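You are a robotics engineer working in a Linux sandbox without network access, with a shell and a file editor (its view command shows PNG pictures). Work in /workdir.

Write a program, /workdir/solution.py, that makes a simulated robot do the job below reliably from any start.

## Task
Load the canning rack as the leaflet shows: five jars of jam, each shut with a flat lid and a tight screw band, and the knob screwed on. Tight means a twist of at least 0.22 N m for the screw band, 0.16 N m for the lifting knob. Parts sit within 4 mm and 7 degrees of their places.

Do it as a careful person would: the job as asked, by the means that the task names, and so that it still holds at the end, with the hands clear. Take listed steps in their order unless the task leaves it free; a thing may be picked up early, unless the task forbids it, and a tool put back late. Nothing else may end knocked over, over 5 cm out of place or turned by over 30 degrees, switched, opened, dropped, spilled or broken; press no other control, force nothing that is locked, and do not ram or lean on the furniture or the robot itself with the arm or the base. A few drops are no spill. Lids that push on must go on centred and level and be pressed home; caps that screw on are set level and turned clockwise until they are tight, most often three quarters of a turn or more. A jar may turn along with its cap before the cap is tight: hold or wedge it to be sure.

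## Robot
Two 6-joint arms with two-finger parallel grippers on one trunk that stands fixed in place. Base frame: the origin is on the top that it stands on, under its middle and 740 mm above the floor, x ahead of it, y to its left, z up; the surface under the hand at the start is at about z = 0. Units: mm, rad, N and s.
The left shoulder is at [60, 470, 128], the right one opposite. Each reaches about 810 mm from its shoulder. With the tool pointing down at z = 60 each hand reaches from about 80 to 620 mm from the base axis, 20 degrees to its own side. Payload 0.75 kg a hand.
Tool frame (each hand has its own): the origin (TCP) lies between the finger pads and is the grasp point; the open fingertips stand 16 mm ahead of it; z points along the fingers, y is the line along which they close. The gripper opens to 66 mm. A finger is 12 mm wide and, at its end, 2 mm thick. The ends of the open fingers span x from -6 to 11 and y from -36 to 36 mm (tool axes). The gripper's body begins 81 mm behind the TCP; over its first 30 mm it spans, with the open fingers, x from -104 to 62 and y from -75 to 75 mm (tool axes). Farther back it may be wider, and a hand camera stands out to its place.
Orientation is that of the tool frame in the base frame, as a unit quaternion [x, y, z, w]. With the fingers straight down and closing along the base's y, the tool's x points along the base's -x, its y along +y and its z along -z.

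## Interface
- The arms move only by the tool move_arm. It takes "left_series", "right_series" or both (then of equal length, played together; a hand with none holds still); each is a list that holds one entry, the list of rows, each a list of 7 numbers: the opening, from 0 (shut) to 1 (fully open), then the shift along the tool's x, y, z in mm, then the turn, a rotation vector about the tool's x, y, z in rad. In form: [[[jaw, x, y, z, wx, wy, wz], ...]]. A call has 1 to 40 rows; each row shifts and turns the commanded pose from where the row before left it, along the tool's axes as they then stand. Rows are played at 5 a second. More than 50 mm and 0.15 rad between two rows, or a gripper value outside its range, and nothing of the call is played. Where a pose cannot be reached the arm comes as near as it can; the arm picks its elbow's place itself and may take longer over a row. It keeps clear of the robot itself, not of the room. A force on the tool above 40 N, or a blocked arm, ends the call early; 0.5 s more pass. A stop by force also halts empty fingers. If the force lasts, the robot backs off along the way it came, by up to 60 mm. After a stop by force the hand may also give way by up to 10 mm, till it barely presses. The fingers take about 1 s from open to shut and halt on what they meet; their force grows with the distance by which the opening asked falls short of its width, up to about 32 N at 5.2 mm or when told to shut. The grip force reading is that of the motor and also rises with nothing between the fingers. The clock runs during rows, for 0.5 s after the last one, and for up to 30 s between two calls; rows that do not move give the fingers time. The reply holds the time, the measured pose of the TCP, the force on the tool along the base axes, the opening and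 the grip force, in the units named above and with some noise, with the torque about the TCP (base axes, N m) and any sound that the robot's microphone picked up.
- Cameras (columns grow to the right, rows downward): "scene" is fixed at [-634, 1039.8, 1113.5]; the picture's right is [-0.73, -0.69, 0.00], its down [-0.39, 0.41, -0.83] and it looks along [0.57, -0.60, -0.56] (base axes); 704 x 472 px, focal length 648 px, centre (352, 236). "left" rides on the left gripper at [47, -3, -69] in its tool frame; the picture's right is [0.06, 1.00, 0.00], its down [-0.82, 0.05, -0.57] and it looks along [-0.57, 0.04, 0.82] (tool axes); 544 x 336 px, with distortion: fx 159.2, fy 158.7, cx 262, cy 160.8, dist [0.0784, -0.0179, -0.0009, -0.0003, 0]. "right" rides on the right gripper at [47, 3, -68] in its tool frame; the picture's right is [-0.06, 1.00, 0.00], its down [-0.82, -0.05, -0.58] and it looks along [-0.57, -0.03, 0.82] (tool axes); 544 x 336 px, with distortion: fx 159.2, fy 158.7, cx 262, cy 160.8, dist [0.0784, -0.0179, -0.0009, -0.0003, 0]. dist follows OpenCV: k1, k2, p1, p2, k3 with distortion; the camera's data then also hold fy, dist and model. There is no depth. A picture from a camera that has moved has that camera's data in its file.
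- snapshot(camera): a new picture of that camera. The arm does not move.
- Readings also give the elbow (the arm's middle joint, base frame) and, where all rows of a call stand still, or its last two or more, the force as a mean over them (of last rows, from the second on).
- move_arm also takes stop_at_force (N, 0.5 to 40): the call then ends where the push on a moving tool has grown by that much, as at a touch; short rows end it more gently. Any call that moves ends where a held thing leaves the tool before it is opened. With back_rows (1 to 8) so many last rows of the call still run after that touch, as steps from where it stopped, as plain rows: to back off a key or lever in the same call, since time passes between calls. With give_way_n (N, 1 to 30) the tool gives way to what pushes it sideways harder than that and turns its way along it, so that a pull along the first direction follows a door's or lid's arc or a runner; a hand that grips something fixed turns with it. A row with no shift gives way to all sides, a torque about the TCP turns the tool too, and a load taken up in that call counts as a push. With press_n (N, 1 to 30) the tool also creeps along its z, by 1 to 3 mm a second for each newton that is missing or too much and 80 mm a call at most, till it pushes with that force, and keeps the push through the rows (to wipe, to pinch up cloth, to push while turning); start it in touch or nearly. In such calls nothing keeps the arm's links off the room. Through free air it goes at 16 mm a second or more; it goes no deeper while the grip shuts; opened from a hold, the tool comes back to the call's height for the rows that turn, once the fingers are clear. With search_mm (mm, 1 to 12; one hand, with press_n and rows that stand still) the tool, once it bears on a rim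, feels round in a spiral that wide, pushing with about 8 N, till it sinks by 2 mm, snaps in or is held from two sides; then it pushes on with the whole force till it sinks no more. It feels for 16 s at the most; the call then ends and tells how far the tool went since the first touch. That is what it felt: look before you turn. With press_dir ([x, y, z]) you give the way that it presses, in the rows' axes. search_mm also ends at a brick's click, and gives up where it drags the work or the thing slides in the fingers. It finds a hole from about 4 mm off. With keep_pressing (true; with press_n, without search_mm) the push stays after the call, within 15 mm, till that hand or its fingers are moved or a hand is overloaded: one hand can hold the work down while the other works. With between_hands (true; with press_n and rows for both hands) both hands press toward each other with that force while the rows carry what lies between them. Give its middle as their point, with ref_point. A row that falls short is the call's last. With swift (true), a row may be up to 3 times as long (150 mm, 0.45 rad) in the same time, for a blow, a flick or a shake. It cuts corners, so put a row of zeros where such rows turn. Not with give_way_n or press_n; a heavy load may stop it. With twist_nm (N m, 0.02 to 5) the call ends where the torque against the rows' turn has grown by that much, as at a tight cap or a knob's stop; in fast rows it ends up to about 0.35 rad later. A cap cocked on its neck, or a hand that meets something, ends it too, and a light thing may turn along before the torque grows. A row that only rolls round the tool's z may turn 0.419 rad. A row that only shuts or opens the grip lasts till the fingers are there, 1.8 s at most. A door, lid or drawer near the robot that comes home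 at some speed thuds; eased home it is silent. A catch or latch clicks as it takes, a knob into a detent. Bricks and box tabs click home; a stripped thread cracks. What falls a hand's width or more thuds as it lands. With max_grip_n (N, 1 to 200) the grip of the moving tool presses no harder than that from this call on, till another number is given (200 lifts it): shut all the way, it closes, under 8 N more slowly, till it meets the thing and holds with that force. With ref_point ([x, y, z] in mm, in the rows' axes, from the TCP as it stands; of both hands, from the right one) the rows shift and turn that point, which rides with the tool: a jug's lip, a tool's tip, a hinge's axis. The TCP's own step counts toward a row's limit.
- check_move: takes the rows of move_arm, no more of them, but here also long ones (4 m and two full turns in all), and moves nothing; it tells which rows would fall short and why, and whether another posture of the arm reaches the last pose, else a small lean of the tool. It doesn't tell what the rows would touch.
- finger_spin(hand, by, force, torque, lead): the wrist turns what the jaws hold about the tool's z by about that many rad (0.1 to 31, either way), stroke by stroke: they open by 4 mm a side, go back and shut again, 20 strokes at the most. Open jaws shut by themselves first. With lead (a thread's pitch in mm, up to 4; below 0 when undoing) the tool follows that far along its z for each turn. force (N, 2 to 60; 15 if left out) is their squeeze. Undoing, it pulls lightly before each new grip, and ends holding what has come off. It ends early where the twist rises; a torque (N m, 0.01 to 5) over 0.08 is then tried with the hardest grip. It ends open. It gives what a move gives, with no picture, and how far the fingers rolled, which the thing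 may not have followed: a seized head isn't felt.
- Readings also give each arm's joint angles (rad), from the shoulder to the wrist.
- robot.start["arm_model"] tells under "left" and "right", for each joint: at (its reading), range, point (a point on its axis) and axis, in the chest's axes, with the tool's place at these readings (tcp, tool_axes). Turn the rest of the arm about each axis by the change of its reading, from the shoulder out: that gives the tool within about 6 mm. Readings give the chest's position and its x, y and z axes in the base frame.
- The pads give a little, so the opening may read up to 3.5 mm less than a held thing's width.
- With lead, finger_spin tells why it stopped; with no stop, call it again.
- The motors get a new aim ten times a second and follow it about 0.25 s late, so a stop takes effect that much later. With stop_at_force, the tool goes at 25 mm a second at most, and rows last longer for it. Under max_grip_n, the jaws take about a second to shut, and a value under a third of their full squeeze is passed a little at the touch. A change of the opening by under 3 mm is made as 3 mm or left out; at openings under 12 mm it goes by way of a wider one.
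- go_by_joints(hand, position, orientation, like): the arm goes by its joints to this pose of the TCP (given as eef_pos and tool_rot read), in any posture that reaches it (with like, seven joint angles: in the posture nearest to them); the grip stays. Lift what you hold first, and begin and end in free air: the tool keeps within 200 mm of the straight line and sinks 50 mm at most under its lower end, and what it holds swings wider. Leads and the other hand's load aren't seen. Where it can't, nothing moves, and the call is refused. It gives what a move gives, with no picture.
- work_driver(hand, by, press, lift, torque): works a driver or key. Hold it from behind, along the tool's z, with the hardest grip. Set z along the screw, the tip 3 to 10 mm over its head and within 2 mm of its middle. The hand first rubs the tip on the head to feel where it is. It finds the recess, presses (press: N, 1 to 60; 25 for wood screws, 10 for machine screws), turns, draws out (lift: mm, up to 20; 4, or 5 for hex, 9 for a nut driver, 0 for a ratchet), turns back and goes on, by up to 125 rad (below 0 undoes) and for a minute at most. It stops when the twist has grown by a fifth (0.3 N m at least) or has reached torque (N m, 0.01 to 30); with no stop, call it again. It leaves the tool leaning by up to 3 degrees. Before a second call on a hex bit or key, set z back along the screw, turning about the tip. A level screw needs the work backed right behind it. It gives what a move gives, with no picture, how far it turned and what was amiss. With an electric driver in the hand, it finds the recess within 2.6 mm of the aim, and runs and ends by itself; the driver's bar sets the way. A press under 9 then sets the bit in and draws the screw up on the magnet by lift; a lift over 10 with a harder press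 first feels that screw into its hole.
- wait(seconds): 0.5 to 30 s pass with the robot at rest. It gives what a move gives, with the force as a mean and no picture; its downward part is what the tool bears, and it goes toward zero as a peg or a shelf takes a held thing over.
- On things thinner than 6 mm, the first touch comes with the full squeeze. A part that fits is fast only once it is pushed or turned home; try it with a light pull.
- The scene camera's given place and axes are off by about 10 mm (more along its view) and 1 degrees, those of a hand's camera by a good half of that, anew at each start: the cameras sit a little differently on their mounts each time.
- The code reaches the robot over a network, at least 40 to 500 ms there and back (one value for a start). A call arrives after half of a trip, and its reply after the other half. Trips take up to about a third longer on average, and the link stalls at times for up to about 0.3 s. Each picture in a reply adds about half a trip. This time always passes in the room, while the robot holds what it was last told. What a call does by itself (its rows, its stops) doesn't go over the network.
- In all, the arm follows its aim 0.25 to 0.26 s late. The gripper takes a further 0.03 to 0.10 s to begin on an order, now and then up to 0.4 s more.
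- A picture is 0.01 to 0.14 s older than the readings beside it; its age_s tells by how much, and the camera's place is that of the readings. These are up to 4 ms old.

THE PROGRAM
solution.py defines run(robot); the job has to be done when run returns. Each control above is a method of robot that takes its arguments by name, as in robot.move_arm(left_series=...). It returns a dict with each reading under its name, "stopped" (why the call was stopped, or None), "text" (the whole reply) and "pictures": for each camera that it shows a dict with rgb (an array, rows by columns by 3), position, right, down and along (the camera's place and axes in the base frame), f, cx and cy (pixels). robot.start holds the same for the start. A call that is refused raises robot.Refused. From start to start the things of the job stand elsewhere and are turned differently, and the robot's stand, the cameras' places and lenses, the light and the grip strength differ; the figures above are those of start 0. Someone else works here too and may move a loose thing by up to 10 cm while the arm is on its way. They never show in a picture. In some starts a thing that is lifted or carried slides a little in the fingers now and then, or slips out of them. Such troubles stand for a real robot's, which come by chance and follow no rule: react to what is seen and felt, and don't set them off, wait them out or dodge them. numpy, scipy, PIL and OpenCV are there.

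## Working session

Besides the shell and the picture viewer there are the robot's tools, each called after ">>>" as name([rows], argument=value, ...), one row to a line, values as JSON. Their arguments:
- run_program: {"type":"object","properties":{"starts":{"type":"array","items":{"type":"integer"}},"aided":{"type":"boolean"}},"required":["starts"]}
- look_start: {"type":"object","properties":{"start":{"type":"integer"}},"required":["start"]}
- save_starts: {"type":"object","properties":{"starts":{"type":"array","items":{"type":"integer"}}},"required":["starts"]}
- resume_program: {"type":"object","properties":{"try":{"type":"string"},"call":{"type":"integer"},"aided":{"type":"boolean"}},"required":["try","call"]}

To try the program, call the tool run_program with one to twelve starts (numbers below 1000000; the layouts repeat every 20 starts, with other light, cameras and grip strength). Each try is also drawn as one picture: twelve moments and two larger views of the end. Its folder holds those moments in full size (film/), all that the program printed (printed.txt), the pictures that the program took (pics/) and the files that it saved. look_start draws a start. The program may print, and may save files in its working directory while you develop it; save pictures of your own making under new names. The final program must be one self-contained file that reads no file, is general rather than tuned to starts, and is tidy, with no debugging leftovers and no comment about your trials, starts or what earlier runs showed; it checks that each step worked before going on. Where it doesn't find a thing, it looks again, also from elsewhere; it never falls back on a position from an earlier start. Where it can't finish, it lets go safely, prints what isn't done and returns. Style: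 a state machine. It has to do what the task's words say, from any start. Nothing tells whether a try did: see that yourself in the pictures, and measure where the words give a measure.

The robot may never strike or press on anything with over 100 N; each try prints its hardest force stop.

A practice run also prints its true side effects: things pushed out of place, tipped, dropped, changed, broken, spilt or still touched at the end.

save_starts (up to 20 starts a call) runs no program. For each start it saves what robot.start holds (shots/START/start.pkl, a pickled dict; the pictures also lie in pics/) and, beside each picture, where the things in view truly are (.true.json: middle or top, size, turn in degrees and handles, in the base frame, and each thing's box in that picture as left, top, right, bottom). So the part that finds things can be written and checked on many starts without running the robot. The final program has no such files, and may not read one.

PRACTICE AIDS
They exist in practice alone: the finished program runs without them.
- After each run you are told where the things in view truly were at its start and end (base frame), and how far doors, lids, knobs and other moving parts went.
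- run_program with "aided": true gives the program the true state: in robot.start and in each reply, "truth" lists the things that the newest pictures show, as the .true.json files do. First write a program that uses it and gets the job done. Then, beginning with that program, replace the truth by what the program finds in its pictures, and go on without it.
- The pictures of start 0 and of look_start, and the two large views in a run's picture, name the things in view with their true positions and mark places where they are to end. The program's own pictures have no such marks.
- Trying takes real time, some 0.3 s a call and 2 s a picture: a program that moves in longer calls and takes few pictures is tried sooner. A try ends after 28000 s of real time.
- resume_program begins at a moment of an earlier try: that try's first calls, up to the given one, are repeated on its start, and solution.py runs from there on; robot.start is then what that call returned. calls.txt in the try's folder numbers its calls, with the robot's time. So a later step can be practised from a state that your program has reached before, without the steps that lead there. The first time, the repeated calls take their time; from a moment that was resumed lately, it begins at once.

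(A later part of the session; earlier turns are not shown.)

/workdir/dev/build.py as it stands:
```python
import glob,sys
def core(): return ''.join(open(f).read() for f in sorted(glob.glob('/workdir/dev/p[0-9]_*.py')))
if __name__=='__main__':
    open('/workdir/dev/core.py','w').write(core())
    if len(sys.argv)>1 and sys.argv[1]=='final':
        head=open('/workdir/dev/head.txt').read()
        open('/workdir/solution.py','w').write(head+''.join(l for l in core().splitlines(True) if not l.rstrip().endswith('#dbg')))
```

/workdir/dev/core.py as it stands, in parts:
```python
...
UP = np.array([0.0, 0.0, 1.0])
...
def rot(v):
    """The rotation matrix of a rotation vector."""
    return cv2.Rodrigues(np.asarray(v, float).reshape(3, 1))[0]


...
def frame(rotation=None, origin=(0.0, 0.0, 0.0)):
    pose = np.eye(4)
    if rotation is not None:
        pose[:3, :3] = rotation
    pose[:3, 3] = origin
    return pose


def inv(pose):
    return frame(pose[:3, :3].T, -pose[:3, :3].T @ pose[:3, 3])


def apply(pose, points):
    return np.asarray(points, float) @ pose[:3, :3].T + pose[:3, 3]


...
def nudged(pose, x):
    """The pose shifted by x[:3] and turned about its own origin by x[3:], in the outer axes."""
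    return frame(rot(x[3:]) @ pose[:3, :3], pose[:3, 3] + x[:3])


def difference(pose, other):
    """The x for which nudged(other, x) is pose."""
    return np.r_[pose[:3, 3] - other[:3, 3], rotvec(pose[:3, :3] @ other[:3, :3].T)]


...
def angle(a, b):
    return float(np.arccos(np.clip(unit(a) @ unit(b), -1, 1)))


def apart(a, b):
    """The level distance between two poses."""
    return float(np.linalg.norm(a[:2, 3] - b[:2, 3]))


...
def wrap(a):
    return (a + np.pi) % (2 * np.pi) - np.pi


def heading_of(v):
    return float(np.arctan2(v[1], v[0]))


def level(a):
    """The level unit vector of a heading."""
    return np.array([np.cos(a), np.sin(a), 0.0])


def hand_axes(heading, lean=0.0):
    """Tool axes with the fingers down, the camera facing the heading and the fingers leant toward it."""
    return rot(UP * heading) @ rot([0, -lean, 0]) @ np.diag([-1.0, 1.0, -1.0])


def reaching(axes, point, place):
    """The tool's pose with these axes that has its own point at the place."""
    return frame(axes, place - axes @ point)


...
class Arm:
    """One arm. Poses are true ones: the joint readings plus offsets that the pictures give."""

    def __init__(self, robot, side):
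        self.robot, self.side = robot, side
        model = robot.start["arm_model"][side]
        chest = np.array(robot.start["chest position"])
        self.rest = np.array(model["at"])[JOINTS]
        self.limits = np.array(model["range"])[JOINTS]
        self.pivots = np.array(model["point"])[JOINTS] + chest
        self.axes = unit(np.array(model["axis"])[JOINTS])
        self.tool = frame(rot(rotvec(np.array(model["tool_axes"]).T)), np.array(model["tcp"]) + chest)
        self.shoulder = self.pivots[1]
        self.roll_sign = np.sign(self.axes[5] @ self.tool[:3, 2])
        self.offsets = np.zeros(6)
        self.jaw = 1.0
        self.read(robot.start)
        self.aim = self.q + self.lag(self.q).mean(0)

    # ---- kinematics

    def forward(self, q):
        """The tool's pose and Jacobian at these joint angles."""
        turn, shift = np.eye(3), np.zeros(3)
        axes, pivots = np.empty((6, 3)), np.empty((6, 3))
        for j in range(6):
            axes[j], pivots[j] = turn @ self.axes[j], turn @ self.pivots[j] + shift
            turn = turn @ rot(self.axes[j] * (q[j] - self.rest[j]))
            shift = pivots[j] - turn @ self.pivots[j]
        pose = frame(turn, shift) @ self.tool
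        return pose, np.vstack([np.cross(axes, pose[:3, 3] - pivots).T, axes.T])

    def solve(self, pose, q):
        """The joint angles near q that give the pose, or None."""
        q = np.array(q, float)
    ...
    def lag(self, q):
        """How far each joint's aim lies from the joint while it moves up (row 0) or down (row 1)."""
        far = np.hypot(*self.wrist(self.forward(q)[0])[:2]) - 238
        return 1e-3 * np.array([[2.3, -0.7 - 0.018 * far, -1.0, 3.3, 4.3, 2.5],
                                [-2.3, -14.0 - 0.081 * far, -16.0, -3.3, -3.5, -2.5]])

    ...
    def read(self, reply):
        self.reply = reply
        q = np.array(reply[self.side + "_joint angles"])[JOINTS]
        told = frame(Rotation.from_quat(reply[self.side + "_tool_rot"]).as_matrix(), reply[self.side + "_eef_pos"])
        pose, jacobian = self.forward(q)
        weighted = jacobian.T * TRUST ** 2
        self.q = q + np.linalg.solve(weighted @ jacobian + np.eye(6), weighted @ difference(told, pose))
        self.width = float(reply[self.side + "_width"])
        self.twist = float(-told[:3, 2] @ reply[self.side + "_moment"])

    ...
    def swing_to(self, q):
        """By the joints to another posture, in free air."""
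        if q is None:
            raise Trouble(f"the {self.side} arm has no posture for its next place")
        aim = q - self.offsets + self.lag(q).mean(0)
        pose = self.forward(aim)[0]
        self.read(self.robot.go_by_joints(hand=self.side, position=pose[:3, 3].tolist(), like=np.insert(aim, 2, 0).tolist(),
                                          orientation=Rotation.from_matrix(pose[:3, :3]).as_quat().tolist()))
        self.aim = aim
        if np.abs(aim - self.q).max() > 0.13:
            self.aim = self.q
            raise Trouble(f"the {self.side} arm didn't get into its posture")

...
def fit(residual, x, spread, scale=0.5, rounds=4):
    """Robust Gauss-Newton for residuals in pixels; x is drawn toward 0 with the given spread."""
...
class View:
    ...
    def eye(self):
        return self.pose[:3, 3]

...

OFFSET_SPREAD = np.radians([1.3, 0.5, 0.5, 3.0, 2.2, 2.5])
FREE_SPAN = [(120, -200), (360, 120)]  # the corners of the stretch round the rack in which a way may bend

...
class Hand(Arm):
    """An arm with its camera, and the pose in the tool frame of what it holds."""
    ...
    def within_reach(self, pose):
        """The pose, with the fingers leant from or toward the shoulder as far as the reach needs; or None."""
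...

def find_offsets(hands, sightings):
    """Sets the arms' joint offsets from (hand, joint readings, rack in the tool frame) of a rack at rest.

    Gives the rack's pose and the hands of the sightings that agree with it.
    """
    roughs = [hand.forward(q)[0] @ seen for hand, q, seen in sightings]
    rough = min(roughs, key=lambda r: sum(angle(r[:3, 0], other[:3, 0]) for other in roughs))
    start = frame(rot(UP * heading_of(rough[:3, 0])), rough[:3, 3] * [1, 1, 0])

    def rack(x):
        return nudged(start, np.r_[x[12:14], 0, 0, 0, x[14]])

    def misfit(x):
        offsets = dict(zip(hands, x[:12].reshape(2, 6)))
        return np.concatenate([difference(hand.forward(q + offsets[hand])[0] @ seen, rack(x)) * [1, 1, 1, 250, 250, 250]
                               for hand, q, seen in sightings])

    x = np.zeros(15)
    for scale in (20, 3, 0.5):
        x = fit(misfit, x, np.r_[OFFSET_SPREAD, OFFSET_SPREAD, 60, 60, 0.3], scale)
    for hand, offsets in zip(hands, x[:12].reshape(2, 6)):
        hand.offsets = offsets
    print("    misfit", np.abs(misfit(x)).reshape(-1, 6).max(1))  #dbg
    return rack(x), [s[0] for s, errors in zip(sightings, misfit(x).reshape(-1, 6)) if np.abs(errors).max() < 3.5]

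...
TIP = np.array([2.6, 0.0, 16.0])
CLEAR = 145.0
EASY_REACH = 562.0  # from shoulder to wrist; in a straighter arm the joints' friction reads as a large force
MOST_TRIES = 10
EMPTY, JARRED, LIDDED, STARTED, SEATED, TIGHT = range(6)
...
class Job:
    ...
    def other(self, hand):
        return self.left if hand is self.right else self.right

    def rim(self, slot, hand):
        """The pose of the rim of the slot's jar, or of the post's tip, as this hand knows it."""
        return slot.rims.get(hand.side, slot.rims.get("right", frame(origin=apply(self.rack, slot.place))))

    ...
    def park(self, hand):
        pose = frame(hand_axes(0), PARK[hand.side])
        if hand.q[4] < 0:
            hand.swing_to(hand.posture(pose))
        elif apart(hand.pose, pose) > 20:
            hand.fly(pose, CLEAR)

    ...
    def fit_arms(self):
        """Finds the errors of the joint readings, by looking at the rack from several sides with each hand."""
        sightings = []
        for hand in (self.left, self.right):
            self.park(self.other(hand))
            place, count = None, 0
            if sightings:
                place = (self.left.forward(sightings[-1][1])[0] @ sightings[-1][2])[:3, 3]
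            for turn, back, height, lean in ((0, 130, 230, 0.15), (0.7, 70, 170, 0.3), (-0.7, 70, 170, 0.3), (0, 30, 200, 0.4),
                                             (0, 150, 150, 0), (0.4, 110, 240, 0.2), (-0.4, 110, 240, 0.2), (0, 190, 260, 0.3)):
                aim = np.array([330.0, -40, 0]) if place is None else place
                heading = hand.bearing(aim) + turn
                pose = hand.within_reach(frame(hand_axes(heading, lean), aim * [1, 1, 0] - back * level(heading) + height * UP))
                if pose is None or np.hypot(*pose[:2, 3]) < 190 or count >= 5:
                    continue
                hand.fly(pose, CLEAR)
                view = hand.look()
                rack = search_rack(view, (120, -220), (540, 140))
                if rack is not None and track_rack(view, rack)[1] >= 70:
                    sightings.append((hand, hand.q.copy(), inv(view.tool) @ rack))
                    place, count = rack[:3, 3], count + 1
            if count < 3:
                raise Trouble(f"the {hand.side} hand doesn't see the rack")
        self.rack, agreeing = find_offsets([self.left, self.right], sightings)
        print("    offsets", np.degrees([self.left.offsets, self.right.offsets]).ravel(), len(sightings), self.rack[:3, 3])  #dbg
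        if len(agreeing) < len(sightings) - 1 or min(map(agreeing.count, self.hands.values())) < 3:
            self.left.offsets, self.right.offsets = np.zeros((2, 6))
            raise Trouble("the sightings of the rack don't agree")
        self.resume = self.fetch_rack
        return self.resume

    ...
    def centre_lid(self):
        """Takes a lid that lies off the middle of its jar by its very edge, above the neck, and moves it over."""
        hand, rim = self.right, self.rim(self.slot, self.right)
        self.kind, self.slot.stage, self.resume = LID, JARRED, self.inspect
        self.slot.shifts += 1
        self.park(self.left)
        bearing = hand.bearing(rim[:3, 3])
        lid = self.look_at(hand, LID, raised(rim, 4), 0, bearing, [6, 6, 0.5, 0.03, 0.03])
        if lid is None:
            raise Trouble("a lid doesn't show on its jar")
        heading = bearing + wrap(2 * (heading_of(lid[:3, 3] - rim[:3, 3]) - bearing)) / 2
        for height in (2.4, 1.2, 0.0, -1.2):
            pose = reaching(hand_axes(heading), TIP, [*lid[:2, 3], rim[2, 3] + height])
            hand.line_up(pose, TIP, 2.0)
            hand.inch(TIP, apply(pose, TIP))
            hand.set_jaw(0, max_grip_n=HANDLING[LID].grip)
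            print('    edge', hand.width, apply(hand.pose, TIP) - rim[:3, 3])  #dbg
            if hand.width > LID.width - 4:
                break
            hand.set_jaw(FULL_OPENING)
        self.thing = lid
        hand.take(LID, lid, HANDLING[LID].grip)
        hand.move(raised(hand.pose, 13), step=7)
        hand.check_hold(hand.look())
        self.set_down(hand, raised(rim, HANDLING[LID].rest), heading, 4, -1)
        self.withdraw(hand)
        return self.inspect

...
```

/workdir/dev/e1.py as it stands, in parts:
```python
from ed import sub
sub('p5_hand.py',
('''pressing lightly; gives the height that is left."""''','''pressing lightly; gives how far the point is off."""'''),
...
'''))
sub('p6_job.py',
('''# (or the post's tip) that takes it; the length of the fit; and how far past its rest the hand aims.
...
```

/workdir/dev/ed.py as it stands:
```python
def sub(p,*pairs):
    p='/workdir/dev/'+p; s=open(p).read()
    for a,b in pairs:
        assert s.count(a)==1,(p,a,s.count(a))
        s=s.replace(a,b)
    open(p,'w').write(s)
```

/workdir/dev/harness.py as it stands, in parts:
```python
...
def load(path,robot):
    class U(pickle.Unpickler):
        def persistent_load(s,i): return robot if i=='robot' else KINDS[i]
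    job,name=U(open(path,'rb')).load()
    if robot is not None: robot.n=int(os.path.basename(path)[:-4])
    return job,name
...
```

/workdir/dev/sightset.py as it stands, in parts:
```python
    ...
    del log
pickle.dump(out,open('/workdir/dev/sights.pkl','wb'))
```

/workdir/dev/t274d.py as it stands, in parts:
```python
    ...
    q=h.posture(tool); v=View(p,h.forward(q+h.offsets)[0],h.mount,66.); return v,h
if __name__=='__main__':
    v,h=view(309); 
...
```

```bash
cd /workdir && cat > dev/sightfit.py <<'EOF'
from harness import *
import types
Z=pickle.load(open('/workdir/dev/sights.pkl','rb'))
def trial(d,spread,tilt,shift=1e-6,scales=(20,3,0.5),wrot=250,show=False):
    st,M,F,V=Z[d]; robot=types.SimpleNamespace(start=st); H={s:Hand(robot,s) for s in ('left','right')}; F=F[-10:]
    idx={'left':0,'right':1}
    def pose(x,s,q,seen):
        o=x[9*idx[s]:9*idx[s]+9]; R=rot([o[6],o[7],0]); c=reaching(R,TIP,TIP+o[8]*M[s][:3,2])
        return H[s].forward(q+o[:6])[0]@c@M[s]@seen
    r=pose(np.zeros(21),*F[-1]); start=frame(rot(UP*heading_of(r[:3,0])),r[:3,3]*[1,1,0])
    rack=lambda x:nudged(start,np.r_[x[18:20],0,0,0,x[20]])
    mis=lambda x:np.concatenate([difference(pose(x,*f),rack(x))*[1,1,1,wrot,wrot,wrot] for f in F])
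    x=np.zeros(21); sp=np.r_[np.radians(spread),np.radians(tilt),np.radians(tilt),shift]
    for sc in scales: x=fit(mis,x,np.r_[sp,sp,60,60,.3],sc)
    m=np.abs(mis(x)).reshape(-1,6).max(1)
    P={s:[pose(x,*v) for v in V if v[0]==s] for s in H}
    mean={s:np.mean([np.r_[apply(p,72*UP),p[:2,2]*100] for p in P[s]],0) for s in H}
    gap=mean['left']-mean['right']
    if show: print(d,np.median(m[:5]).round(1),np.median(m[5:]).round(1),'gap',gap[:3],'z',mean['left'][2].round(1),mean['right'][2].round(1),'tilt',mean['left'][3:],mean['right'][3:],np.degrees(x[[1,2,6,7,10,11,15,16]]),x[[8,17]])
    return np.median(m[:5]),np.median(m[5:]),np.hypot(*gap[:2]),abs(mean['left'][2]-72),abs(mean['right'][2]-72),np.hypot(*mean['left'][3:]),np.hypot(*mean['right'][3:])
if __name__=='__main__':
    base=[1.3,.5,.5,3,2.2,2.5]; wide=[1.3,1,1,3,2.2,2.5]
    for d in Z: trial(d,base,1e-6,show=True)
    for name,a in dict(now=(base,1e-6),wide=(wide,1e-6),tilt=(base,.5),tiltshift=(base,.5,2.),shift=(base,1e-6,2.),scale1=(base,1e-6,1e-6,(20,3,1)),all=(wide,.5,2.)).items():
        R=np.array([trial(d,*a) for d in Z]); print('%-10s'%name,'mean',R.mean(0),'274',R[list(Z).index('056_start274')])
EOF
cd dev && time python3 sightfit.py
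```

```text
041_start141 0.6 0.5 gap [0.13 0.24 1.55] z 72.3 70.8 tilt [-0.21  0.03] [-0.06  0.3 ] [ 0.07  0.32  0.    0.   -0.39  0.19 -0.   -0.  ] [-0. -0.]
041_start143 0.5 0.4 gap [-0.49 -0.85 -0.12] z 72.5 72.6 tilt [0.29 0.22] [-0.07 -0.02] [-0.18  0.48  0.   -0.    0.01  0.28 -0.    0.  ] [-0. -0.]
041_start145 0.3 0.9 gap [0.44 0.86 0.6 ] z 71.9 71.3 tilt [-0.22 -0.02] [-0.29  0.07] [ 0.32 -0.11  0.    0.   -0.05 -0.07 -0.   -0.  ] [-0. -0.]
041_start146 0.5 1.3 gap [-0.15 -0.28  1.52] z 72.3 70.7 tilt [0.39 0.26] [-0.16  0.61] [ 0.48  0.16  0.    0.   -0.35  0.04 -0.   -0.  ] [-0. -0.]
042_start237 0.6 0.5 gap [ 0.73 -1.76  1.45] z 73.0 71.5 tilt [0.22 0.33] [-0.11 -0.06] [-0.29  0.62  0.   -0.   -0.31  0.4  -0.   -0.  ] [-0. -0.]
042_start238 0.4 0.8 gap [-0.16 -0.26  0.96] z 72.3 71.4 tilt [ 0.04 -0.02] [-0.25  0.39] [ 0.01  0.28  0.   -0.   -0.4   0.2  -0.   -0.  ] [-0. -0.]
042_start239 0.8 0.4 gap [ 0.35  1.65 -0.18] z 71.4 71.6 tilt [-0.24 -0.23] [-0.27  0.01] [ 0.27 -0.51  0.    0.    0.74 -0.26 -0.    0.  ] [0. 0.]
042_start244 0.7 0.6 gap [-0.24 -0.48  0.86] z 72.2 71.3 tilt [-0.13 -0.04] [-0.31  0.36] [-0.39  0.28  0.   -0.   -0.29  0.47 -0.    0.  ] [-0. -0.]
042_start246 0.7 0.6 gap [-0.61  0.41  1.71] z 72.1 70.3 tilt [0.03 0.35] [0.09 0.4 ] [ 0.39  0.32  0.    0.   -0.43  0.22 -0.    0.  ] [-0. -0.]
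042_start247 0.7 0.4 gap [ 0.6   1.03 -0.12] z 71.6 71.7 tilt [-0.26 -0.05] [-0.1  -0.03] [-0.16  0.08  0.    0.    0.08  0.07 -0.    0.  ] [-0. -0.]
042_start249 0.5 0.5 gap [-0.31 -1.13  0.26] z 72.7 72.5 tilt [0.05 0.36] [-0.02 -0.12] [ 0.19  0.05  0.   -0.    0.27  0.07 -0.   -0.  ] [-0. -0.]
042_start250 0.3 0.6 gap [0.01 1.64 0.72] z 71.7 71.0 tilt [ 0.07 -0.14] [-0.82 -0.01] [ 0.21 -0.21  0.    0.   -0.03  0.11 -0.    0.  ] [-0.  0.]
042_start251 0.5 0.5 gap [ 0.41 -0.68  1.11] z 72.8 71.7 tilt [0.12 0.21] [-0.27  0.04] [-0.15  0.59  0.    0.   -0.17  0.44 -0.    0.  ] [-0. -0.]
042_start253 0.4 0.4 gap [0.1  0.46 1.09] z 72.5 71.4 tilt [-0.15  0.27] [-0.17 -0.12] [ 0.23  0.24  0.    0.    0.02  0.02 -0.    0.  ] [-0. -0.]
042_start254 2.0 1.3 gap [ 1.28 -2.88  0.75] z 72.7 71.9 tilt [ 0.17 -0.83] [-0.03  0.16] [-0.7   0.52  0.   -0.   -0.65  0.52 -0.    0.  ] [-0. -0.]
042_start256 1.0 0.3 gap [ 0.64  0.52 -0.17] z 71.7 71.9 tilt [-0.09 -0.04] [-0.    0.11] [ 0.43 -0.35  0.    0.    0.32 -0.15 -0.   -0.  ] [-0.  0.]
056_start274 3.0 1.3 gap [ 1.95 -3.3   0.88] z 72.7 71.8 tilt [ 0.33 -0.76] [-0.25  0.31] [-0.77  0.47  0.   -0.   -0.64  0.53 -0.   -0.  ] [-0. -0.]
056_start275 0.6 0.4 gap [ 0.34  0.5  -1.05] z 70.9 72.0 tilt [-0.06 -0.2 ] [-0.22 -0.04] [ 0.02  0.02  0.   -0.    0.34 -0.15 -0.    0.  ] [ 0. -0.]
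now        mean [0.77 0.66 1.19 0.49 0.6  0.32 0.3 ] 274 [3.02 1.26 3.83 0.67 0.21 0.83 0.4 ]
wide       mean [0.62 0.56 0.91 0.52 0.65 0.28 0.28] 274 [1.48 0.77 1.63 0.73 0.6  0.31 0.24]
tilt       mean [0.55 0.47 1.06 0.5  0.7  0.29 0.24] 274 [1.8  0.62 3.03 0.48 0.4  0.84 0.14]
tiltshift  mean [0.4  0.43 0.69 0.54 0.65 0.25 0.24] 274 [0.89 0.66 0.97 0.85 0.29 0.45 0.16]
shift      mean [0.65 0.69 1.06 0.54 0.62 0.29 0.34] 274 [2.23 2.11 2.51 0.9  0.42 0.48 0.82]
scale1     mean [0.78 0.67 1.33 0.48 0.63 0.31 0.31] 274 [2.61 1.5  3.86 0.65 0.19 0.68 0.47]
all        mean [0.36 0.39 0.64 0.56 0.71 0.25 0.23] 274 [0.61 0.51 0.42 0.7  1.   0.51 0.09]
real	1m10.385s
user	1m10.495s
sys	0m0.028s
```

```bash
cd /workdir && cat > dev/sightfit2.py <<'EOF'
from harness import *
import types
Z=pickle.load(open('/workdir/dev/sights.pkl','rb'))
def trial(d,spread=(1.3,.5,.5,3,2.2,2.5),tilt=0,shift=0,z=0,base=0,brot=0,sag=0,show=False):
    st,M,F,V=Z[d]; robot=types.SimpleNamespace(start=st); H={s:Hand(robot,s) for s in ('left','right')}; F=F[-10:]
    idx={'left':0,'right':1}; N=15
    sp=np.r_[np.radians(spread),np.radians(tilt),np.radians(tilt),shift,base,base,base,np.radians(brot),np.radians(brot),sag]
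    sp=np.r_[sp,sp,60,60,.3,z]; on=sp>0
    def full(y): x=np.zeros(len(sp)); x[on]=y; return x
    def pose(x,s,q,seen):
        o=x[N*idx[s]:N*idx[s]+N]; c=reaching(rot([o[6],o[7],0]),TIP,TIP+o[8]*M[s][:3,2]); h=H[s]
        qq=q+o[:6]
        if sag: qq=qq+o[14]*h.lag(q).mean(0)
        return reaching(rot([o[12],o[13],0]),h.shoulder,h.shoulder+o[9:12]+x[-1]*UP)@h.forward(qq)[0]@c@M[s]@seen
    r=pose(np.zeros(len(sp)),*F[-1]); start=frame(rot(UP*heading_of(r[:3,0])),r[:3,3]*[1,1,0])
    rack=lambda x:nudged(start,np.r_[x[-4:-2],0,0,0,x[-2]])
    def mis(y):
        x=full(y); return np.concatenate([difference(pose(x,*f),rack(x))*[1,1,1,250,250,250] for f in F])
    y=np.zeros(on.sum())
    for sc in (20,3,.5): y=fit(mis,y,sp[on],sc)
    x=full(y); m=np.abs(mis(y)).reshape(-1,6).max(1)
    P={s:[pose(x,*v) for v in V if v[0]==s] for s in H}
    mean={s:np.mean([np.r_[apply(p,72*UP),p[:2,2]*100] for p in P[s]],0) for s in H}
    gap=mean['left']-mean['right']
    if show: print(d,np.median(m[:5]).round(1),np.median(m[5:]).round(1),'gap',gap[:3],'sh/el',np.degrees(x[[1,2,N+1,N+2]]),'tilt',np.degrees(x[[6,7,N+6,N+7]]),'shift',x[[8,N+8]],'z',x[-1].round(1))
    return np.median(m[:5]),np.median(m[5:]),np.hypot(*gap[:2]),abs(mean['left'][2]-72),abs(mean['right'][2]-72),np.hypot(*mean['left'][3:]),np.hypot(*mean['right'][3:])
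if __name__=='__main__':
    wide=(1.3,1,1,3,2.2,2.5)
    for a in eval(sys.argv[1]):
        R=np.array([trial(d,**a) for d in Z]); print(a,'\n    mean',R.mean(0),'maxgap %.1f'%R[:,2].max(),'274',R[list(Z).index('056_start274')],flush=True)
EOF
cd dev && (python3 sightfit2.py "[dict(z=3),dict(base=2),dict(brot=.4),dict(sag=.5),dict(z=3,tilt=.5)]" > /tmp/o1 & python3 sightfit2.py "[dict(z=3,spread=wide),dict(spread=wide,tilt=.5),dict(z=3,spread=wide,tilt=.5),dict(z=3,spread=wide,tilt=.5,shift=1.5,show=True)]" > /tmp/o2; wait); cat /tmp/o1 /tmp/o2
```

```text
{'z': 3} 
    mean [0.77 0.65 1.19 0.48 0.62 0.33 0.3 ] maxgap 3.9 274 [3.04 1.31 3.86 0.67 0.23 0.84 0.42]
{'base': 2} 
    mean [0.51 0.52 0.81 0.35 0.69 0.28 0.28] maxgap 1.8 274 [0.9  0.58 0.78 0.02 0.48 0.25 0.3 ]
{'brot': 0.4} 
    mean [0.61 0.42 1.15 0.45 0.24 0.28 0.23] maxgap 3.5 274 [2.36 0.57 3.53 0.88 0.23 0.57 0.27]
{'sag': 0.5} 
    mean [0.76 0.64 1.16 0.5  0.61 0.33 0.31] maxgap 3.8 274 [3.01 1.29 3.83 0.65 0.35 0.84 0.41]
{'z': 3, 'tilt': 0.5} 
    mean [0.56 0.47 1.08 0.49 0.71 0.29 0.24] maxgap 3.1 274 [1.77 0.66 3.08 0.45 0.38 0.85 0.14]
{'z': 3, 'spread': (1.3, 1, 1, 3, 2.2, 2.5)} 
    mean [0.61 0.56 0.88 0.51 0.67 0.28 0.28] maxgap 1.7 274 [1.32 0.85 1.53 0.61 0.64 0.25 0.26]
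{'spread': (1.3, 1, 1, 3, 2.2, 2.5), 'tilt': 0.5} 
    mean [0.48 0.44 0.82 0.54 0.66 0.27 0.24] maxgap 1.9 274 [1.35 0.58 1.94 0.57 0.11 0.76 0.13]
{'z': 3, 'spread': (1.3, 1, 1, 3, 2.2, 2.5), 'tilt': 0.5} 
    mean [0.49 0.44 0.83 0.53 0.68 0.27 0.24] maxgap 2.0 274 [1.31 0.68 1.98 0.52 0.09 0.75 0.14]
041_start141 0.3 0.4 gap [0.16 0.1  1.72] sh/el [ 0.08  0.23 -0.27 -0.03] tilt [ 0.2   0.05 -0.22 -0.05] shift [-0.57 -0.54] z -0.9
041_start143 0.3 0.4 gap [-0.41 -0.28 -0.06] sh/el [-0.25  0.53  0.04  0.22] tilt [ 0.11 -0.08 -0.   -0.  ] shift [-0.51 -0.75] z -0.7
041_start145 0.2 0.4 gap [0.35 0.47 0.69] sh/el [ 0.42 -0.29  0.06 -0.25] tilt [ 0.22  0.11 -0.27  0.03] shift [-0.24 -0.26] z -0.4
041_start146 0.3 0.4 gap [-0.19 -0.2   1.85] sh/el [ 0.5   0.12 -0.3   0.06] tilt [ 0.12  0.15 -0.32 -0.04] shift [-0.57 -0.73] z -0.4
042_start237 0.3 0.2 gap [ 0.57 -0.42  1.58] sh/el [-0.5   0.78 -0.42  0.4 ] tilt [ 0.15 -0.09 -0.12 -0.07] shift [-0.73 -0.77] z -1.4
042_start238 0.3 0.4 gap [ 0.02 -0.31  1.29] sh/el [-0.01  0.17 -0.19 -0.15] tilt [ 0.14 -0.04 -0.27 -0.06] shift [-0.74 -0.77] z -1.2
042_start239 0.5 0.4 gap [ 0.42  0.45 -0.31] sh/el [ 0.33 -0.73  0.77 -0.41] tilt [ 0.19  0.15 -0.08  0.14] shift [0.69 0.31] z -0.4
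042_start244 0.3 0.4 gap [-0.24  0.3   0.95] sh/el [-0.45  0.24 -0.33  0.41] tilt [ 0.14 -0.07 -0.15 -0.02] shift [-0.99 -1.12] z -1.5
042_start246 0.4 0.5 gap [-0.74  0.15  1.81] sh/el [ 0.5   0.12 -0.39  0.23] tilt [ 0.08  0.1  -0.27  0.06] shift [-0.29 -0.82] z -0.3
042_start247 0.5 0.3 gap [ 0.57  0.67 -0.4 ] sh/el [-0.17 -0.01  0.13 -0.15] tilt [ 0.26  0.06 -0.12 -0.  ] shift [-0.61 -0.59] z -1.2
042_start249 0.4 0.4 gap [ 0.17 -1.27  0.43] sh/el [ 0.15  0.08  0.43 -0.22] tilt [ 0.13 -0.08 -0.02 -0.02] shift [-0.54 -0.04] z -0.5
042_start250 0.2 0.4 gap [0.38 0.79 0.66] sh/el [ 0.29 -0.36  0.09 -0.15] tilt [ 0.11  0.   -0.22  0.08] shift [-0.42  0.32] z -0.4
042_start251 0.3 0.4 gap [ 0.41 -0.29  1.15] sh/el [-0.09  0.53 -0.1   0.35] tilt [ 0.1  -0.02 -0.09 -0.03] shift [-1.17 -0.88] z -0.6
042_start253 0.3 0.3 gap [ 0.27 -0.21  1.26] sh/el [ 0.28  0.12  0.15 -0.21] tilt [ 0.14  0.08 -0.17  0.04] shift [-0.3 -0.1] z -0.4
042_start254 0.5 0.6 gap [-0.86 -0.48 -0.05] sh/el [-0.82  0.84 -1.19  1.24] tilt [ 0.2  -0.05 -0.24  0.02] shift [-1.84 -2.49] z -1.2
042_start256 0.4 0.3 gap [ 0.6   0.17 -0.41] sh/el [ 0.63 -0.62  0.36 -0.19] tilt [ 0.3   0.15 -0.09 -0.05] shift [-0.01 -0.06] z -0.0
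056_start274 0.7 0.3 gap [ 0.06 -0.14 -0.02] sh/el [-0.96  0.81 -1.22  1.15] tilt [ 0.29 -0.21 -0.2  -0.11] shift [-1.74 -2.42] z -1.9
056_start275 0.3 0.3 gap [ 0.48 -0.18 -1.06] sh/el [ 0.04 -0.15  0.45 -0.42] tilt [ 0.32  0.09 -0.06  0.07] shift [ 0.06 -0.26] z -0.8
{'z': 3, 'spread': (1.3, 1, 1, 3, 2.2, 2.5), 'tilt': 0.5, 'shift': 1.5, 'show': True} 
    mean [0.37 0.38 0.58 0.57 0.72 0.26 0.23] maxgap 1.3 274 [0.71 0.34 0.15 0.75 0.77 0.54 0.1 ]
```

```bash
cd /workdir/dev && (python3 sightfit2.py "[dict(base=4),dict(base=3,brot=.4),dict(base=3,tilt=.3),dict(base=3,brot=.3,tilt=.3)]" > /tmp/o1 & python3 sightfit2.py "[dict(base=3,spread=(1.3,.3,.3,3,2.2,2.5)),dict(base=3,spread=(1.3,.7,.7,3,2.2,2.5)),dict(base=3,brot=.3,shift=1.5),dict(base=3,brot=.3,tilt=.3,shift=1.5)]" > /tmp/o2; wait); cat /tmp/o1 /tmp/o2; python3 - <<'EOF'
import pickle,numpy as np
np.set_printoptions(precision=1,suppress=True,linewidth=200)
Z=pickle.load(open('sights.pkl','rb'))
for d,(st,*_) in Z.items(): print(d,st['chest position'],np.array(st['arm_model']['left']['point'][1]),np.array(st['arm_model']['right']['point'][1]))
EOF
```

```text
{'base': 4} 
    mean [0.51 0.5  0.89 0.36 0.74 0.28 0.28] maxgap 1.8 274 [0.83 0.31 0.75 0.24 0.84 0.36 0.32]
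{'base': 3, 'brot': 0.4} 
    mean [0.41 0.34 0.5  0.25 0.25 0.26 0.23] maxgap 1.0 274 [0.68 0.33 0.67 0.08 0.45 0.44 0.29]
{'base': 3, 'tilt': 0.3} 
    mean [0.39 0.37 0.61 0.38 0.8  0.26 0.24] maxgap 1.4 274 [0.64 0.29 0.99 0.2  1.04 0.51 0.16]
{'base': 3, 'brot': 0.3, 'tilt': 0.3} 
    mean [0.33 0.31 0.55 0.16 0.48 0.24 0.2 ] maxgap 1.1 274 [0.55 0.24 0.93 0.05 0.73 0.52 0.19]
{'base': 3, 'spread': (1.3, 0.3, 0.3, 3, 2.2, 2.5)} 
    mean [0.53 0.52 0.87 0.35 0.75 0.28 0.28] maxgap 1.9 274 [0.83 0.57 0.73 0.22 0.94 0.31 0.31]
{'base': 3, 'spread': (1.3, 0.7, 0.7, 3, 2.2, 2.5)} 
    mean [0.5  0.51 0.84 0.38 0.71 0.28 0.28] maxgap 1.7 274 [0.86 0.35 0.62 0.15 0.54 0.35 0.31]
{'base': 3, 'brot': 0.3, 'shift': 1.5} 
    mean [0.42 0.33 0.51 0.29 0.26 0.25 0.23] maxgap 1.0 274 [0.71 0.33 0.7  0.24 0.39 0.4  0.28]
{'base': 3, 'brot': 0.3, 'tilt': 0.3, 'shift': 1.5} 
    mean [0.29 0.28 0.5  0.19 0.44 0.23 0.2 ] maxgap 1.0 274 [0.33 0.13 0.68 0.27 0.58 0.49 0.18]
041_start141 [-0.0, -0.0, 128.2] [ 60. 470.   0.] [  60. -470.    0.]
041_start143 [-0.1, -0.1, 128.0] [ 60. 470.   0.] [  60. -470.    0.]
041_start145 [-0.1, -0.1, 127.8] [ 60. 470.   0.] [  60. -470.    0.]
041_start146 [-0.2, 0.2, 128.0] [ 60. 470.   0.] [  60. -470.    0.]
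042_start237 [0.1, 0.1, 128.0] [ 60. 470.   0.] [  60. -470.    0.]
042_start238 [-0.0, 0.0, 127.8] [ 60. 470.   0.] [  60. -470.    0.]
042_start239 [0.0, -0.0, 128.0] [ 60. 470.   0.] [  60. -470.    0.]
042_start244 [-0.0, 0.0, 128.0] [ 60. 470.   0.] [  60. -470.    0.]
042_start246 [0.0, 0.1, 128.0] [ 60. 470.   0.] [  60. -470.    0.]
042_start247 [-0.4, 0.1, 128.0] [ 60. 470.   0.] [  60. -470.    0.]
042_start249 [0.0, -0.1, 128.0] [ 60. 470.   0.] [  60. -470.    0.]
042_start250 [0.1, 0.1, 127.9] [ 60. 470.   0.] [  60. -470.    0.]
042_start251 [0.1, -0.0, 128.1] [ 60. 470.   0.] [  60. -470.    0.]
042_start253 [-0.1, 0.1, 128.0] [ 60. 470.   0.] [  60. -470.    0.]
042_start254 [0.1, 0.0, 128.0] [ 60. 470.   0.] [  60. -470.    0.]
042_start256 [0.1, -0.1, 128.0] [ 60. 470.   0.] [  60. -470.    0.]
056_start274 [0.0, 0.0, 128.0] [ 60. 470.   0.] [  60. -470.    0.]
056_start275 [0.2, 0.0, 128.0] [ 60. 470.   0.] [  60. -470.    0.]
```

```bash
cd /workdir && for f in runs/0[3-5]*_start*/printed.txt; do awk -v f=$(echo $f | cut -d/ -f2) '/\] centre_lid/{p=1; print f, prev} p&&/look lid|edge|^centre_lid|placed/{print "     " $0} /\] (plan|pick|find)/{p=0} /placed|^place:/{prev=$0}' $f; done | cut -c1-150 | head -70
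```

```text
031_start182     placed [ 201.6 -111.8   78.8] [ 0.02 -5.99  2.16 -0.04  0.  ] 0.59 1.00 jam 0.051
         look lid [ 199.8 -106.5   76.1] [-1.26 -1.3   0.07 -0.04 -0.05] 0.55 1.00
         look lid [ 198.  -109.1   77. ] [-3.1  -3.99  0.98  0.03  0.04] 0.62 1.00
         placed [ 202.4 -109.8   78.5] [ 0.75 -3.96  1.91 -0.04 -0.  ] 0.74 1.00 jam 0.000
031_start182     placed [ 202.4 -109.8   78.5] [ 0.75 -3.96  1.91 -0.04 -0.  ] 0.74 1.00 jam 0.000
         look lid [ 197.8 -108.9   76.1] [-3.26 -3.7   0.13 -0.03  0.03] 0.32 1.00
         look lid [ 198.3 -108.3   76.5] [-2.78 -3.18  0.46  0.03  0.05] 0.55 1.00
         look lid [ 201.8 -107.7   76.1] [ 0.65 -2.57  0.09  0.05  0.  ] 0.68 1.00
         placed [ 202.4 -109.1   78.6] [ 0.73 -3.23  1.98 -0.04 -0.  ] 0.77 1.00 jam 0.000
031_start182     placed [278.9 -60.3  77.6] [ 5.45  3.76  2.09  0.   -0.03] 0.51 1.00 jam 0.037
         look lid [278.9 -58.6  76.2] [5.73 4.31 0.2  0.02 0.01] 0.49 1.00
         look lid [275.7 -59.8  77. ] [2.52 3.16 1.03 0.06 0.01] 0.40 1.00
         look lid [279.  -58.7  76.6] [ 5.9   4.22  0.57  0.04 -0.05] 0.78 1.00
     centre_lid: the right fingers shut to 55 mm on a thing of 50 mm
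032_start182     placed [ 201.1 -112.2   78.4] [-0.56 -6.4   1.81 -0.04  0.  ] 0.59 1.00 jam 0.059
         look lid [ 200.5 -109.9   76.8] [-0.61 -4.77  0.81  0.02 -0.  ] 0.47 1.00
         look lid [ 200.7 -107.1   75.9] [-0.36 -1.99 -0.13  0.03 -0.01] 0.68 0.99
         edge 48.8 [-0.7  -1.7  -0.19]
         placed [ 198.5 -104.    78.4] [-3.14  1.82  1.82 -0.04 -0.04] 0.71 1.00 jam 0.000
032_start182     placed [279.7 -62.9  76.5] [ 6.28  1.11  1.03  0.   -0.02] 0.82 0.97 jam 0.000
         look lid [278.7 -61.7  76.6] [ 5.57  1.26  0.55  0.03 -0.05] 0.78 1.00
         edge 48.7 [5.93 0.79 0.61]
         placed [272.  -62.6  76.9] [-1.46  1.42  1.41 -0.03 -0.02] 0.61 1.00 jam 0.000
032_start182     placed [256.1  22.9  76.6] [ 1.74  5.85  1.36 -0.01 -0.01] 0.53 0.98 jam 0.000
         look lid [256.4  24.6  76.7] [1.47 6.16 0.73 0.1  0.  ] 0.84 1.00
         edge 48.7 [1.79 7.72 2.59]
         placed [254.7  18.4  76.6] [ 0.26  1.31  1.31 -0.01  0.01] 0.68 1.00 jam 0.000
032_start182 place: the band doesn't go into its place
         look lid [138.7 -43.5  77.1] [-2.63  6.3   1.08  0.1   0.02] 0.79 1.00
         edge 48.8 [-3.82  7.06  2.23]
         placed [139.5 -51.5  82. ] [-1.55  0.38 -1.72  0.07 -0.06] 0.37 0.00 jam 0.000
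         placed [138.4 -52.1  85.9] [-2.69 -0.21  2.18  0.08 -0.04] 0.43 0.00 jam 0.000
         placed [140.6 -52.   78.8] [-0.48 -0.12 -4.92  0.12 -0.17] 0.47 0.00 jam 0.000
034_start203     placed [257.9   9.5  76.5] [ 3.06 -5.59  0.9  -0.01  0.  ] 0.62 0.93 jam 0.012
         look lid [258.2  11.4  77.4] [ 2.43 -5.41  1.43  0.   -0.03] 0.51 0.94
         look lid [258.4  11.4  76.6] [ 2.62 -5.37  0.58  0.03  0.  ] 0.54 1.00
         look lid [258.7  10.8  77.1] [ 2.9  -5.97  1.15 -0.01 -0.04] 0.69 1.00
         edge 48.8 [ 1.84 -7.48  1.97]
         placed [256.2  17.2  76.4] [ 1.35  2.17  0.76 -0.01 -0.  ] 0.54 0.97 jam 0.000
034_start209 place: the band doesn't go into its place
         look lid [ 199.9 -108.3   76.4] [-1.34 -1.21  0.4   0.09 -0.04] 0.67 1.00
         edge 48.9 [-1.22 -1.16  1.53]
         placed [202.4 -97.9  81.2] [ 1.32  8.73 -1.36  0.14 -0.01] 0.43 0.00 jam 0.000
         placed [203.7 -99.3  78.6] [ 2.6   7.32 -3.9   0.1   0.03] 0.54 0.00 jam 0.000
         placed [ 197.5 -106.4   85.6] [-3.6   0.28  3.05  0.01 -0.07] 0.23 0.00 jam 0.000
034_start209 place: the band doesn't go into its place
         look lid [ 200.6 -106.6   76.7] [-0.69  0.47  0.69  0.11 -0.02] 0.54 1.00
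         look lid [ 201.3 -105.9   76.5] [0.04 1.16 0.52 0.09 0.04] 0.68 1.00
         edge 48.9 [0.97 0.22 1.18]
         placed [ 199.2 -102.9   75.7] [-1.91  3.72 -6.84  0.07 -0.02] 0.51 0.00 jam 0.000
         placed [199.2 -99.1  81.5] [-1.87  7.53 -1.02  0.06 -0.01] 0.41 0.00 jam 0.000
         placed [ 202.  -103.3   78. ] [ 0.93  3.36 -4.51  0.12 -0.07] 0.38 0.00 jam 0.000
034_start209 place: the band doesn't go into its place
         look lid [175.6  20.1  77.6] [ 1.45 -4.32  1.58 -0.02  0.03] 0.78 1.00
         edge 48.9 [ 1.13 -4.22  1.61]
         placed [173.3  28.4  80.8] [-1.16  4.89 -1.79  0.05  0.04] 0.41 0.00 jam 0.000
         placed [170.6  26.2  85.9] [-3.86  2.71  3.33  0.09  0.11] 0.46 0.00 jam 0.000
         placed [173.7  25.5  85. ] [-0.73  2.    2.36  0.18 -0.29] 0.48 0.00 jam 0.000
034_start214 place: the band doesn't go into its place
         look lid [ 200.8 -124.1   76.7] [-0.19 -2.21  0.7   0.09 -0.04] 0.62 1.00
         edge 48.8 [-0.86 -2.59  1.27]
         placed [ 200.  -119.9   84.4] [-4.47  4.57  1.48 -0.04  0.06] 0.26 0.00 jam 0.000
         placed [ 202.4 -118.3   78.2] [-2.01  6.15 -4.78  0.08  0.02] 0.60 0.00 jam 0.000
         placed [ 198.3 -121.5   84.9] [-6.19  2.93  1.97  0.05  0.1 ] 0.17 0.01 jam 0.000
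034_start214 place: the band doesn't go into its place
         look lid [ 201.3 -122.8   76.5] [ 0.39 -0.91  0.5   0.08 -0.02] 0.60 1.00
         edge 29.2 [-2.52  1.11  4.25]
         edge 48.7 [ 0.77 -0.46  1.22]
         placed [ 203.6 -117.3   79.8] [-0.89  7.2  -3.17  0.02 -0.11] 0.52 0.00 jam 0.000
         placed [ 202.  -118.6   78. ] [-2.41  5.83 -4.96 -0.02  0.12] 0.59 0.01 jam 0.000
```

```bash
cd /workdir && cat dev/dry.py | head -80; cat dev/ed.py; cat dev/exp.py | head -20
```

```text
"""dev only: kinematics-only dry run of one loading step with a moved thing. dry.py first count [kinds]"""
import sys,pickle,json,io,contextlib,time; sys.path.insert(0,'/workdir/dev')
import core
from core import *
np.set_printoptions(precision=1,suppress=True,linewidth=200)
class Dry:
    class Refused(Exception): pass
    def __init__(s,start): s.start=start
class V:
    def __init__(s,hand): s.tool=hand.pose; s.eye=(hand.pose@hand.mount)[:3,3]
    def hide(s,*a): pass
W={}
def follow(self,track,free=True,settle=2):
    for q in track:
        self.q=q; W['check'](self)
    self.aim=self.q
def swing_to(self,q):
    if q is None: raise Trouble('no posture')
    self.q=self.aim=q
def grip(self,width,force=200): self.width=width
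def let_go(self): self.kind=None; self.width=66.; self.jaw=1.
def take(self,kind,thing,force):
    self.width=kind.width; self.kind,self.held,self.sureness=kind,inv(self.pose)@thing,.6
    W['things']=[t for t in W['things'] if apart(t[1],thing)>10]
Arm.follow=follow; Arm.swing_to=swing_to; Arm.play=lambda s,r,**o:True; Hand.grip=grip; Hand.let_go=let_go; Hand.take=take
Hand.look=lambda s:V(s); Hand.check_hold=lambda s,v:True; Job.follow_rack=lambda s,v,e:True
core.find_things=lambda kind,view,low,high,*g:[(p,.95) for k,p in W['things'] if k is kind and (p[:2,3]>low).all() and (p[:2,3]<high).all() and np.linalg.norm(p[:2,3]-view.eye[:2])<1.1*(view.eye[2]-p[2,3])]
core.find_fallen_jars=lambda *a:[]
def fit_standing(kind,view,guess,*a):
    if W['move']: W['move'](guess); W['move']=None
    near=[p for k,p in W['things'] if k is kind and apart(p,guess)<10]
    return (near[0],.9) if near else (guess,0.)
core.fit_standing=fit_standing; core.is_there=lambda k,v,p,q:q>.6; core.fit_thing=lambda k,v,g,s,**o:(g,.9); core.face_share=lambda *a:1.; core.shows_underside=lambda *a:False; core.share_of=lambda *a:0.
core.fit_knob=lambda views,m:(frame(origin=m+MIDDLE[KNOB]*UP),.9)
KN={'canning jar':JAR,'flat lid':LID,'screw band':BAND}
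def layout(L):
    things=[]
    for cam in ('scene','left','right'):
        for t in json.load(open(f'/workdir/shots/{L}/pics/000_{cam}.true.json'))['things']:
            if t['name'] in KN:
                k=KN[t['name']]; p=frame(origin=[*t['centre'][:2],t['centre'][2]+k.height/2])
                if all(apart(p,o)>5 for _,o in things): things.append((k,p))
    return things
def trial(seed,kinds,verbose=False):
    r=np.random.default_rng(seed); L=seed%20; kind=kinds[r.integers(len(kinds))]
    job=Job(Dry(pickle.load(open(f'/workdir/shots/{L}/start.pkl','rb')))); things=layout(L)
    jars=np.array([p[:2,3] for k,p in things if k is JAR]); far=jars[:,0].max()
    things.append((KNOB,frame(origin=[far+r.uniform(10,30),jars[:,1].min()-r.uniform(-5,15),26])))
    if min(apart(things[-1][1],p) for k,p in things[:-1])<48: things[-1][1][0,3]+=35
    job.rack=frame(rot(UP*(FRONT_RING-np.pi/2)),[*(WORK_SPOT+r.uniform(-8,8,2)),0])
    stage={JAR:0,LID:1,BAND:2,KNOB:5}[kind]; n=0 if kind is KNOB else int(r.integers(5))
    order=sorted(job.slots,key=lambda s:-np.linalg.norm(apply(job.rack,s.place)-job.hands[HANDLING[kind].side].shoulder))
    for i,s in enumerate(order):
        s.stage=stage+(i<n); s.rims={side:frame(origin=apply(job.rack,s.place)) for side in ('left','right')}
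    gone=(JAR,LID,BAND)[:stage]; mine=sorted([t for t in things if t[0] is kind],key=lambda t:apart(t[1],job.rack))
    W['things']=[t for t in things if t[0] not in gone and not any(t is m for m in mine[:n])]
    for k,p in W['things']: job.loose[k].append((p,.9))
    info={'gap':99}
    def move(guess):
        i=min(range(len(W['things'])),key=lambda i:apart(W['things'][i][1],guess)); k,p=W['things'][i]
        for _ in range(200):
            q=shifted(p,r.uniform(40,100)*level(r.uniform(0,7)))
            if all(apart(q,o)>(k.width+k2.width)/2+18 for j,(k2,o) in enumerate(W['things']) if j!=i) and apart(q,job.rack)>PLATE_RADIUS+k.width/2+15 and np.hypot(*q[:2,3])>120 and q[0,3]<far+60 and all(np.linalg.norm(q[:2,3]-h.shoulder[:2])>170 for h in job.hands.values()):
                W['things'][i]=(k,q); info['to']=q[:3,3]; return
    def check(hand):
        if hand.pose[2,3]>135: return
        pts=apply(hand.pose,gripper_points(hand.width))
        for k,p in W['things']:
            gap=np.maximum(np.linalg.norm(pts[:,:2]-p[:2,3],axis=1)-k.width/2,pts[:,2]-p[2,3]).min()
            if gap<info['gap']: info['gap'],info['at']=gap,(info['state'],k.name)
    W['move'],W['check']=move,check
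    for h in job.hands.values(): h.q=h.posture(frame(hand_axes(0),PARK[h.side]))
    out=io.StringIO(); state=job.plan; start=sum(s.stage for s in job.slots)
    if kind is KNOB: Job.thread_takes=staticmethod(lambda h,s:True)
    with contextlib.redirect_stdout(out):
        while state and state!=job.give_up and sum(s.stage for s in job.slots+[job.post])==start:
            info['state']=state.__name__; print('[',state.__name__); state=job.step(state)
    ok=sum(s.stage for s in job.slots+[job.post])>start
    tr=[l for l in out.getvalue().splitlines() if not l.startswith((' ','[')) and "isn't where" not in l]
    if verbose: print(out.getvalue())
def sub(p,*pairs):
    p='/workdir/dev/'+p; s=open(p).read()
    for a,b in pairs:
        assert s.count(a)==1,(p,a,s.count(a))
        s=s.replace(a,b)
    open(p,'w').write(s)
from harness import *
def tr(robot,near):
    s=''; y={}
    for t in sorted(robot.truth or [],key=lambda t:t['name']):
        m=np.array(t['centre'])
        if (np.linalg.norm(m[:2]-near[:2])<25 or 'rack' in t['name']) and 'lid' not in t['name']: s+=' %s %s y%d t%d'%(t['name'][-4:],m.astype(int),t['yaw'],t['tilt']); y[t['name'][-3:]]=t['yaw']
    return s+(' rel %d'%((y['jar']-y['and'])%360) if 'jar' in y and 'and' in y else '')
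def end(robot):
    robot.save(); print('\n'*3+' '*2000)
```

```bash
cd /workdir && mkdir -p dev/old15 && cp dev/p?_*.py dev/old15/ && cd dev && python3 - <<'EOF'
from ed import sub
sub('p2_arm.py',
('''    """One arm. Poses are true ones: the joint readings plus offsets that the pictures give."""''',
 '''    """One arm. Poses are true ones: the pictures give the offsets of its joint readings and the place of its foot."""'''),
('''        self.offsets = np.zeros(6)
        self.jaw = 1.0
''','''        self.offsets, self.foot = np.zeros(6), np.eye(4)
        self.jaw = 1.0
'''),
('''    # ---- kinematics

''','''    # ---- kinematics

    def calibrate(self, errors):
        """Takes over the six offsets of the joint readings, and the foot's shift and its tilt about x and y."""
        self.offsets = errors[:6]
        self.foot = reaching(rot([*errors[9:], 0]), self.shoulder, self.shoulder + errors[6:9])

'''),
('''        turn, shift = np.eye(3), np.zeros(3)
''','''        turn, shift = self.foot[:3, :3], self.foot[:3, 3]
'''),
('''weighted @ difference(told, pose))''','''weighted @ difference(self.foot @ told, pose))'''),
('''        pose = self.forward(aim)[0]
        self.read(self.robot.go_by_joints(''','''        pose = inv(self.foot) @ self.forward(aim)[0]
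        self.read(self.robot.go_by_joints('''),
)
s=open('p5_hand.py').read()
i=s.index('def find_offsets'); 
s=s[:i]+'''def calibrate_arms(hands, sightings):
    """Calibrates both arms from (hand, joint readings, rack in the tool frame) of a rack at rest.

    Gives the rack's pose and the hands of the sightings that agree with it.
    """
    roughs = [hand.forward(q)[0] @ seen for hand, q, seen in sightings]
    rough = min(roughs, key=lambda r: sum(angle(r[:3, 0], other[:3, 0]) for other in roughs))
    start = frame(rot(UP * heading_of(rough[:3, 0])), rough[:3, 3] * [1, 1, 0])

    def rack(x):
        return nudged(start, np.r_[x[:2], 0, 0, 0, x[2]])

    def misfit(x):
        for hand, errors in zip(hands, np.split(x[3:], 2)):
            hand.calibrate(errors)
        return np.concatenate([difference(hand.forward(q + hand.offsets)[0] @ seen, rack(x)) * [1, 1, 1, 250, 250, 250]
                               for hand, q, seen in sightings])

    spread = np.r_[60, 60, 0.3, ERROR_SPREAD, ERROR_SPREAD]
    x = np.zeros(len(spread))
    for scale in (20, 3, 0.5):
        x = fit(misfit, x, spread, scale)
    print("    misfit", np.abs(misfit(x)).reshape(-1, 6).max(1), x[9:12], x[20:23], np.degrees(x[[12, 13, 23, 24]]))  #dbg
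    return rack(x), [s[0] for s, errors in zip(sightings, misfit(x).reshape(-1, 6)) if np.abs(errors).max() < 3.5]
'''
s=s.replace('''OFFSET_SPREAD = np.radians([1.3, 0.5, 0.5, 3.0, 2.2, 2.5])
''','''ERROR_SPREAD = np.r_[np.radians([1.3, 0.5, 0.5, 3.0, 2.2, 2.5]), 3, 3, 3, 0.007, 0.007]  # of what Arm.calibrate takes
''')
open('p5_hand.py','w').write(s)
sub('p6_job.py',
('''        """Finds the errors of the joint readings, by looking at the rack from several sides with each hand."""
        sightings = []
        for hand in (self.left, self.right):
            self.park(self.other(hand))
''','''        """Calibrates the arms, by looking at the rack from several sides with each hand."""
        sightings = []
        for hand in (self.left, self.right):
            self.park(self.other(hand))
            hand.calibrate(0 * ERROR_SPREAD)
'''),
('''                pose = hand.within_reach(frame(hand_axes(heading, lean), aim * [1, 1, 0] - back * level(heading) + height * UP))
                if pose is None or np.hypot(*pose[:2, 3]) < 190 or count >= 5:
                    continue
''','''                spot = aim * [1, 1, 0] - back * level(heading)
                spot *= max(1.0, TRUNK_ROOM / np.linalg.norm(spot))
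                pose = hand.within_reach(frame(hand_axes(heading, lean), spot + height * UP))
                if pose is None or count >= 5:
                    continue
'''),
('''find_offsets([self.left, self.right], sightings)''','''calibrate_arms([self.left, self.right], sightings)'''),
('''            self.left.offsets, self.right.offsets = np.zeros((2, 6))
''',''),
('''CLEAR = 145.0
''','''CLEAR, TRUNK_ROOM = 145.0, 195.0
'''),
('''        heading = bearing + wrap(2 * (heading_of(lid[:3, 3] - rim[:3, 3]) - bearing)) / 2
''','''        if apart(lid, rim) < 2.2 and self.slot.shifts % 2:  # every other time, the left hand's idea of the rim gets the blame
            self.slot.stage, self.slot.rims["left"] = LIDDED, rim
            return self.plan
        heading = bearing + wrap(2 * (heading_of(lid[:3, 3] - rim[:3, 3]) - bearing)) / 2
'''),
)
EOF
python3 build.py && grep -n "OFFSET_SPREAD\|find_offsets" core.py; grep -n "fall" p6_job.py | grep -v fallen
```

```text
58:        self.rack = self.kind = self.slot = self.thing = self.fall = None
459:        return self.find if self.fall is None else self.seek
517:        hand, place, self.fall = self.hand, self.fall, None
591:        self.fall, options = self.thing[:3, 3], []
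614:        middle, self.fall = apply(seat, -MIDDLE[kind] * UP), None
777:                slot.stage, self.fall = slot.stage + 1, None
787:        self.resume, self.fall = self.plan, seat[:3, 3] if self.fall is None else self.fall
960:                self.fall = (self.thing if hand.holds() else hand.pose)[:3, 3]
```

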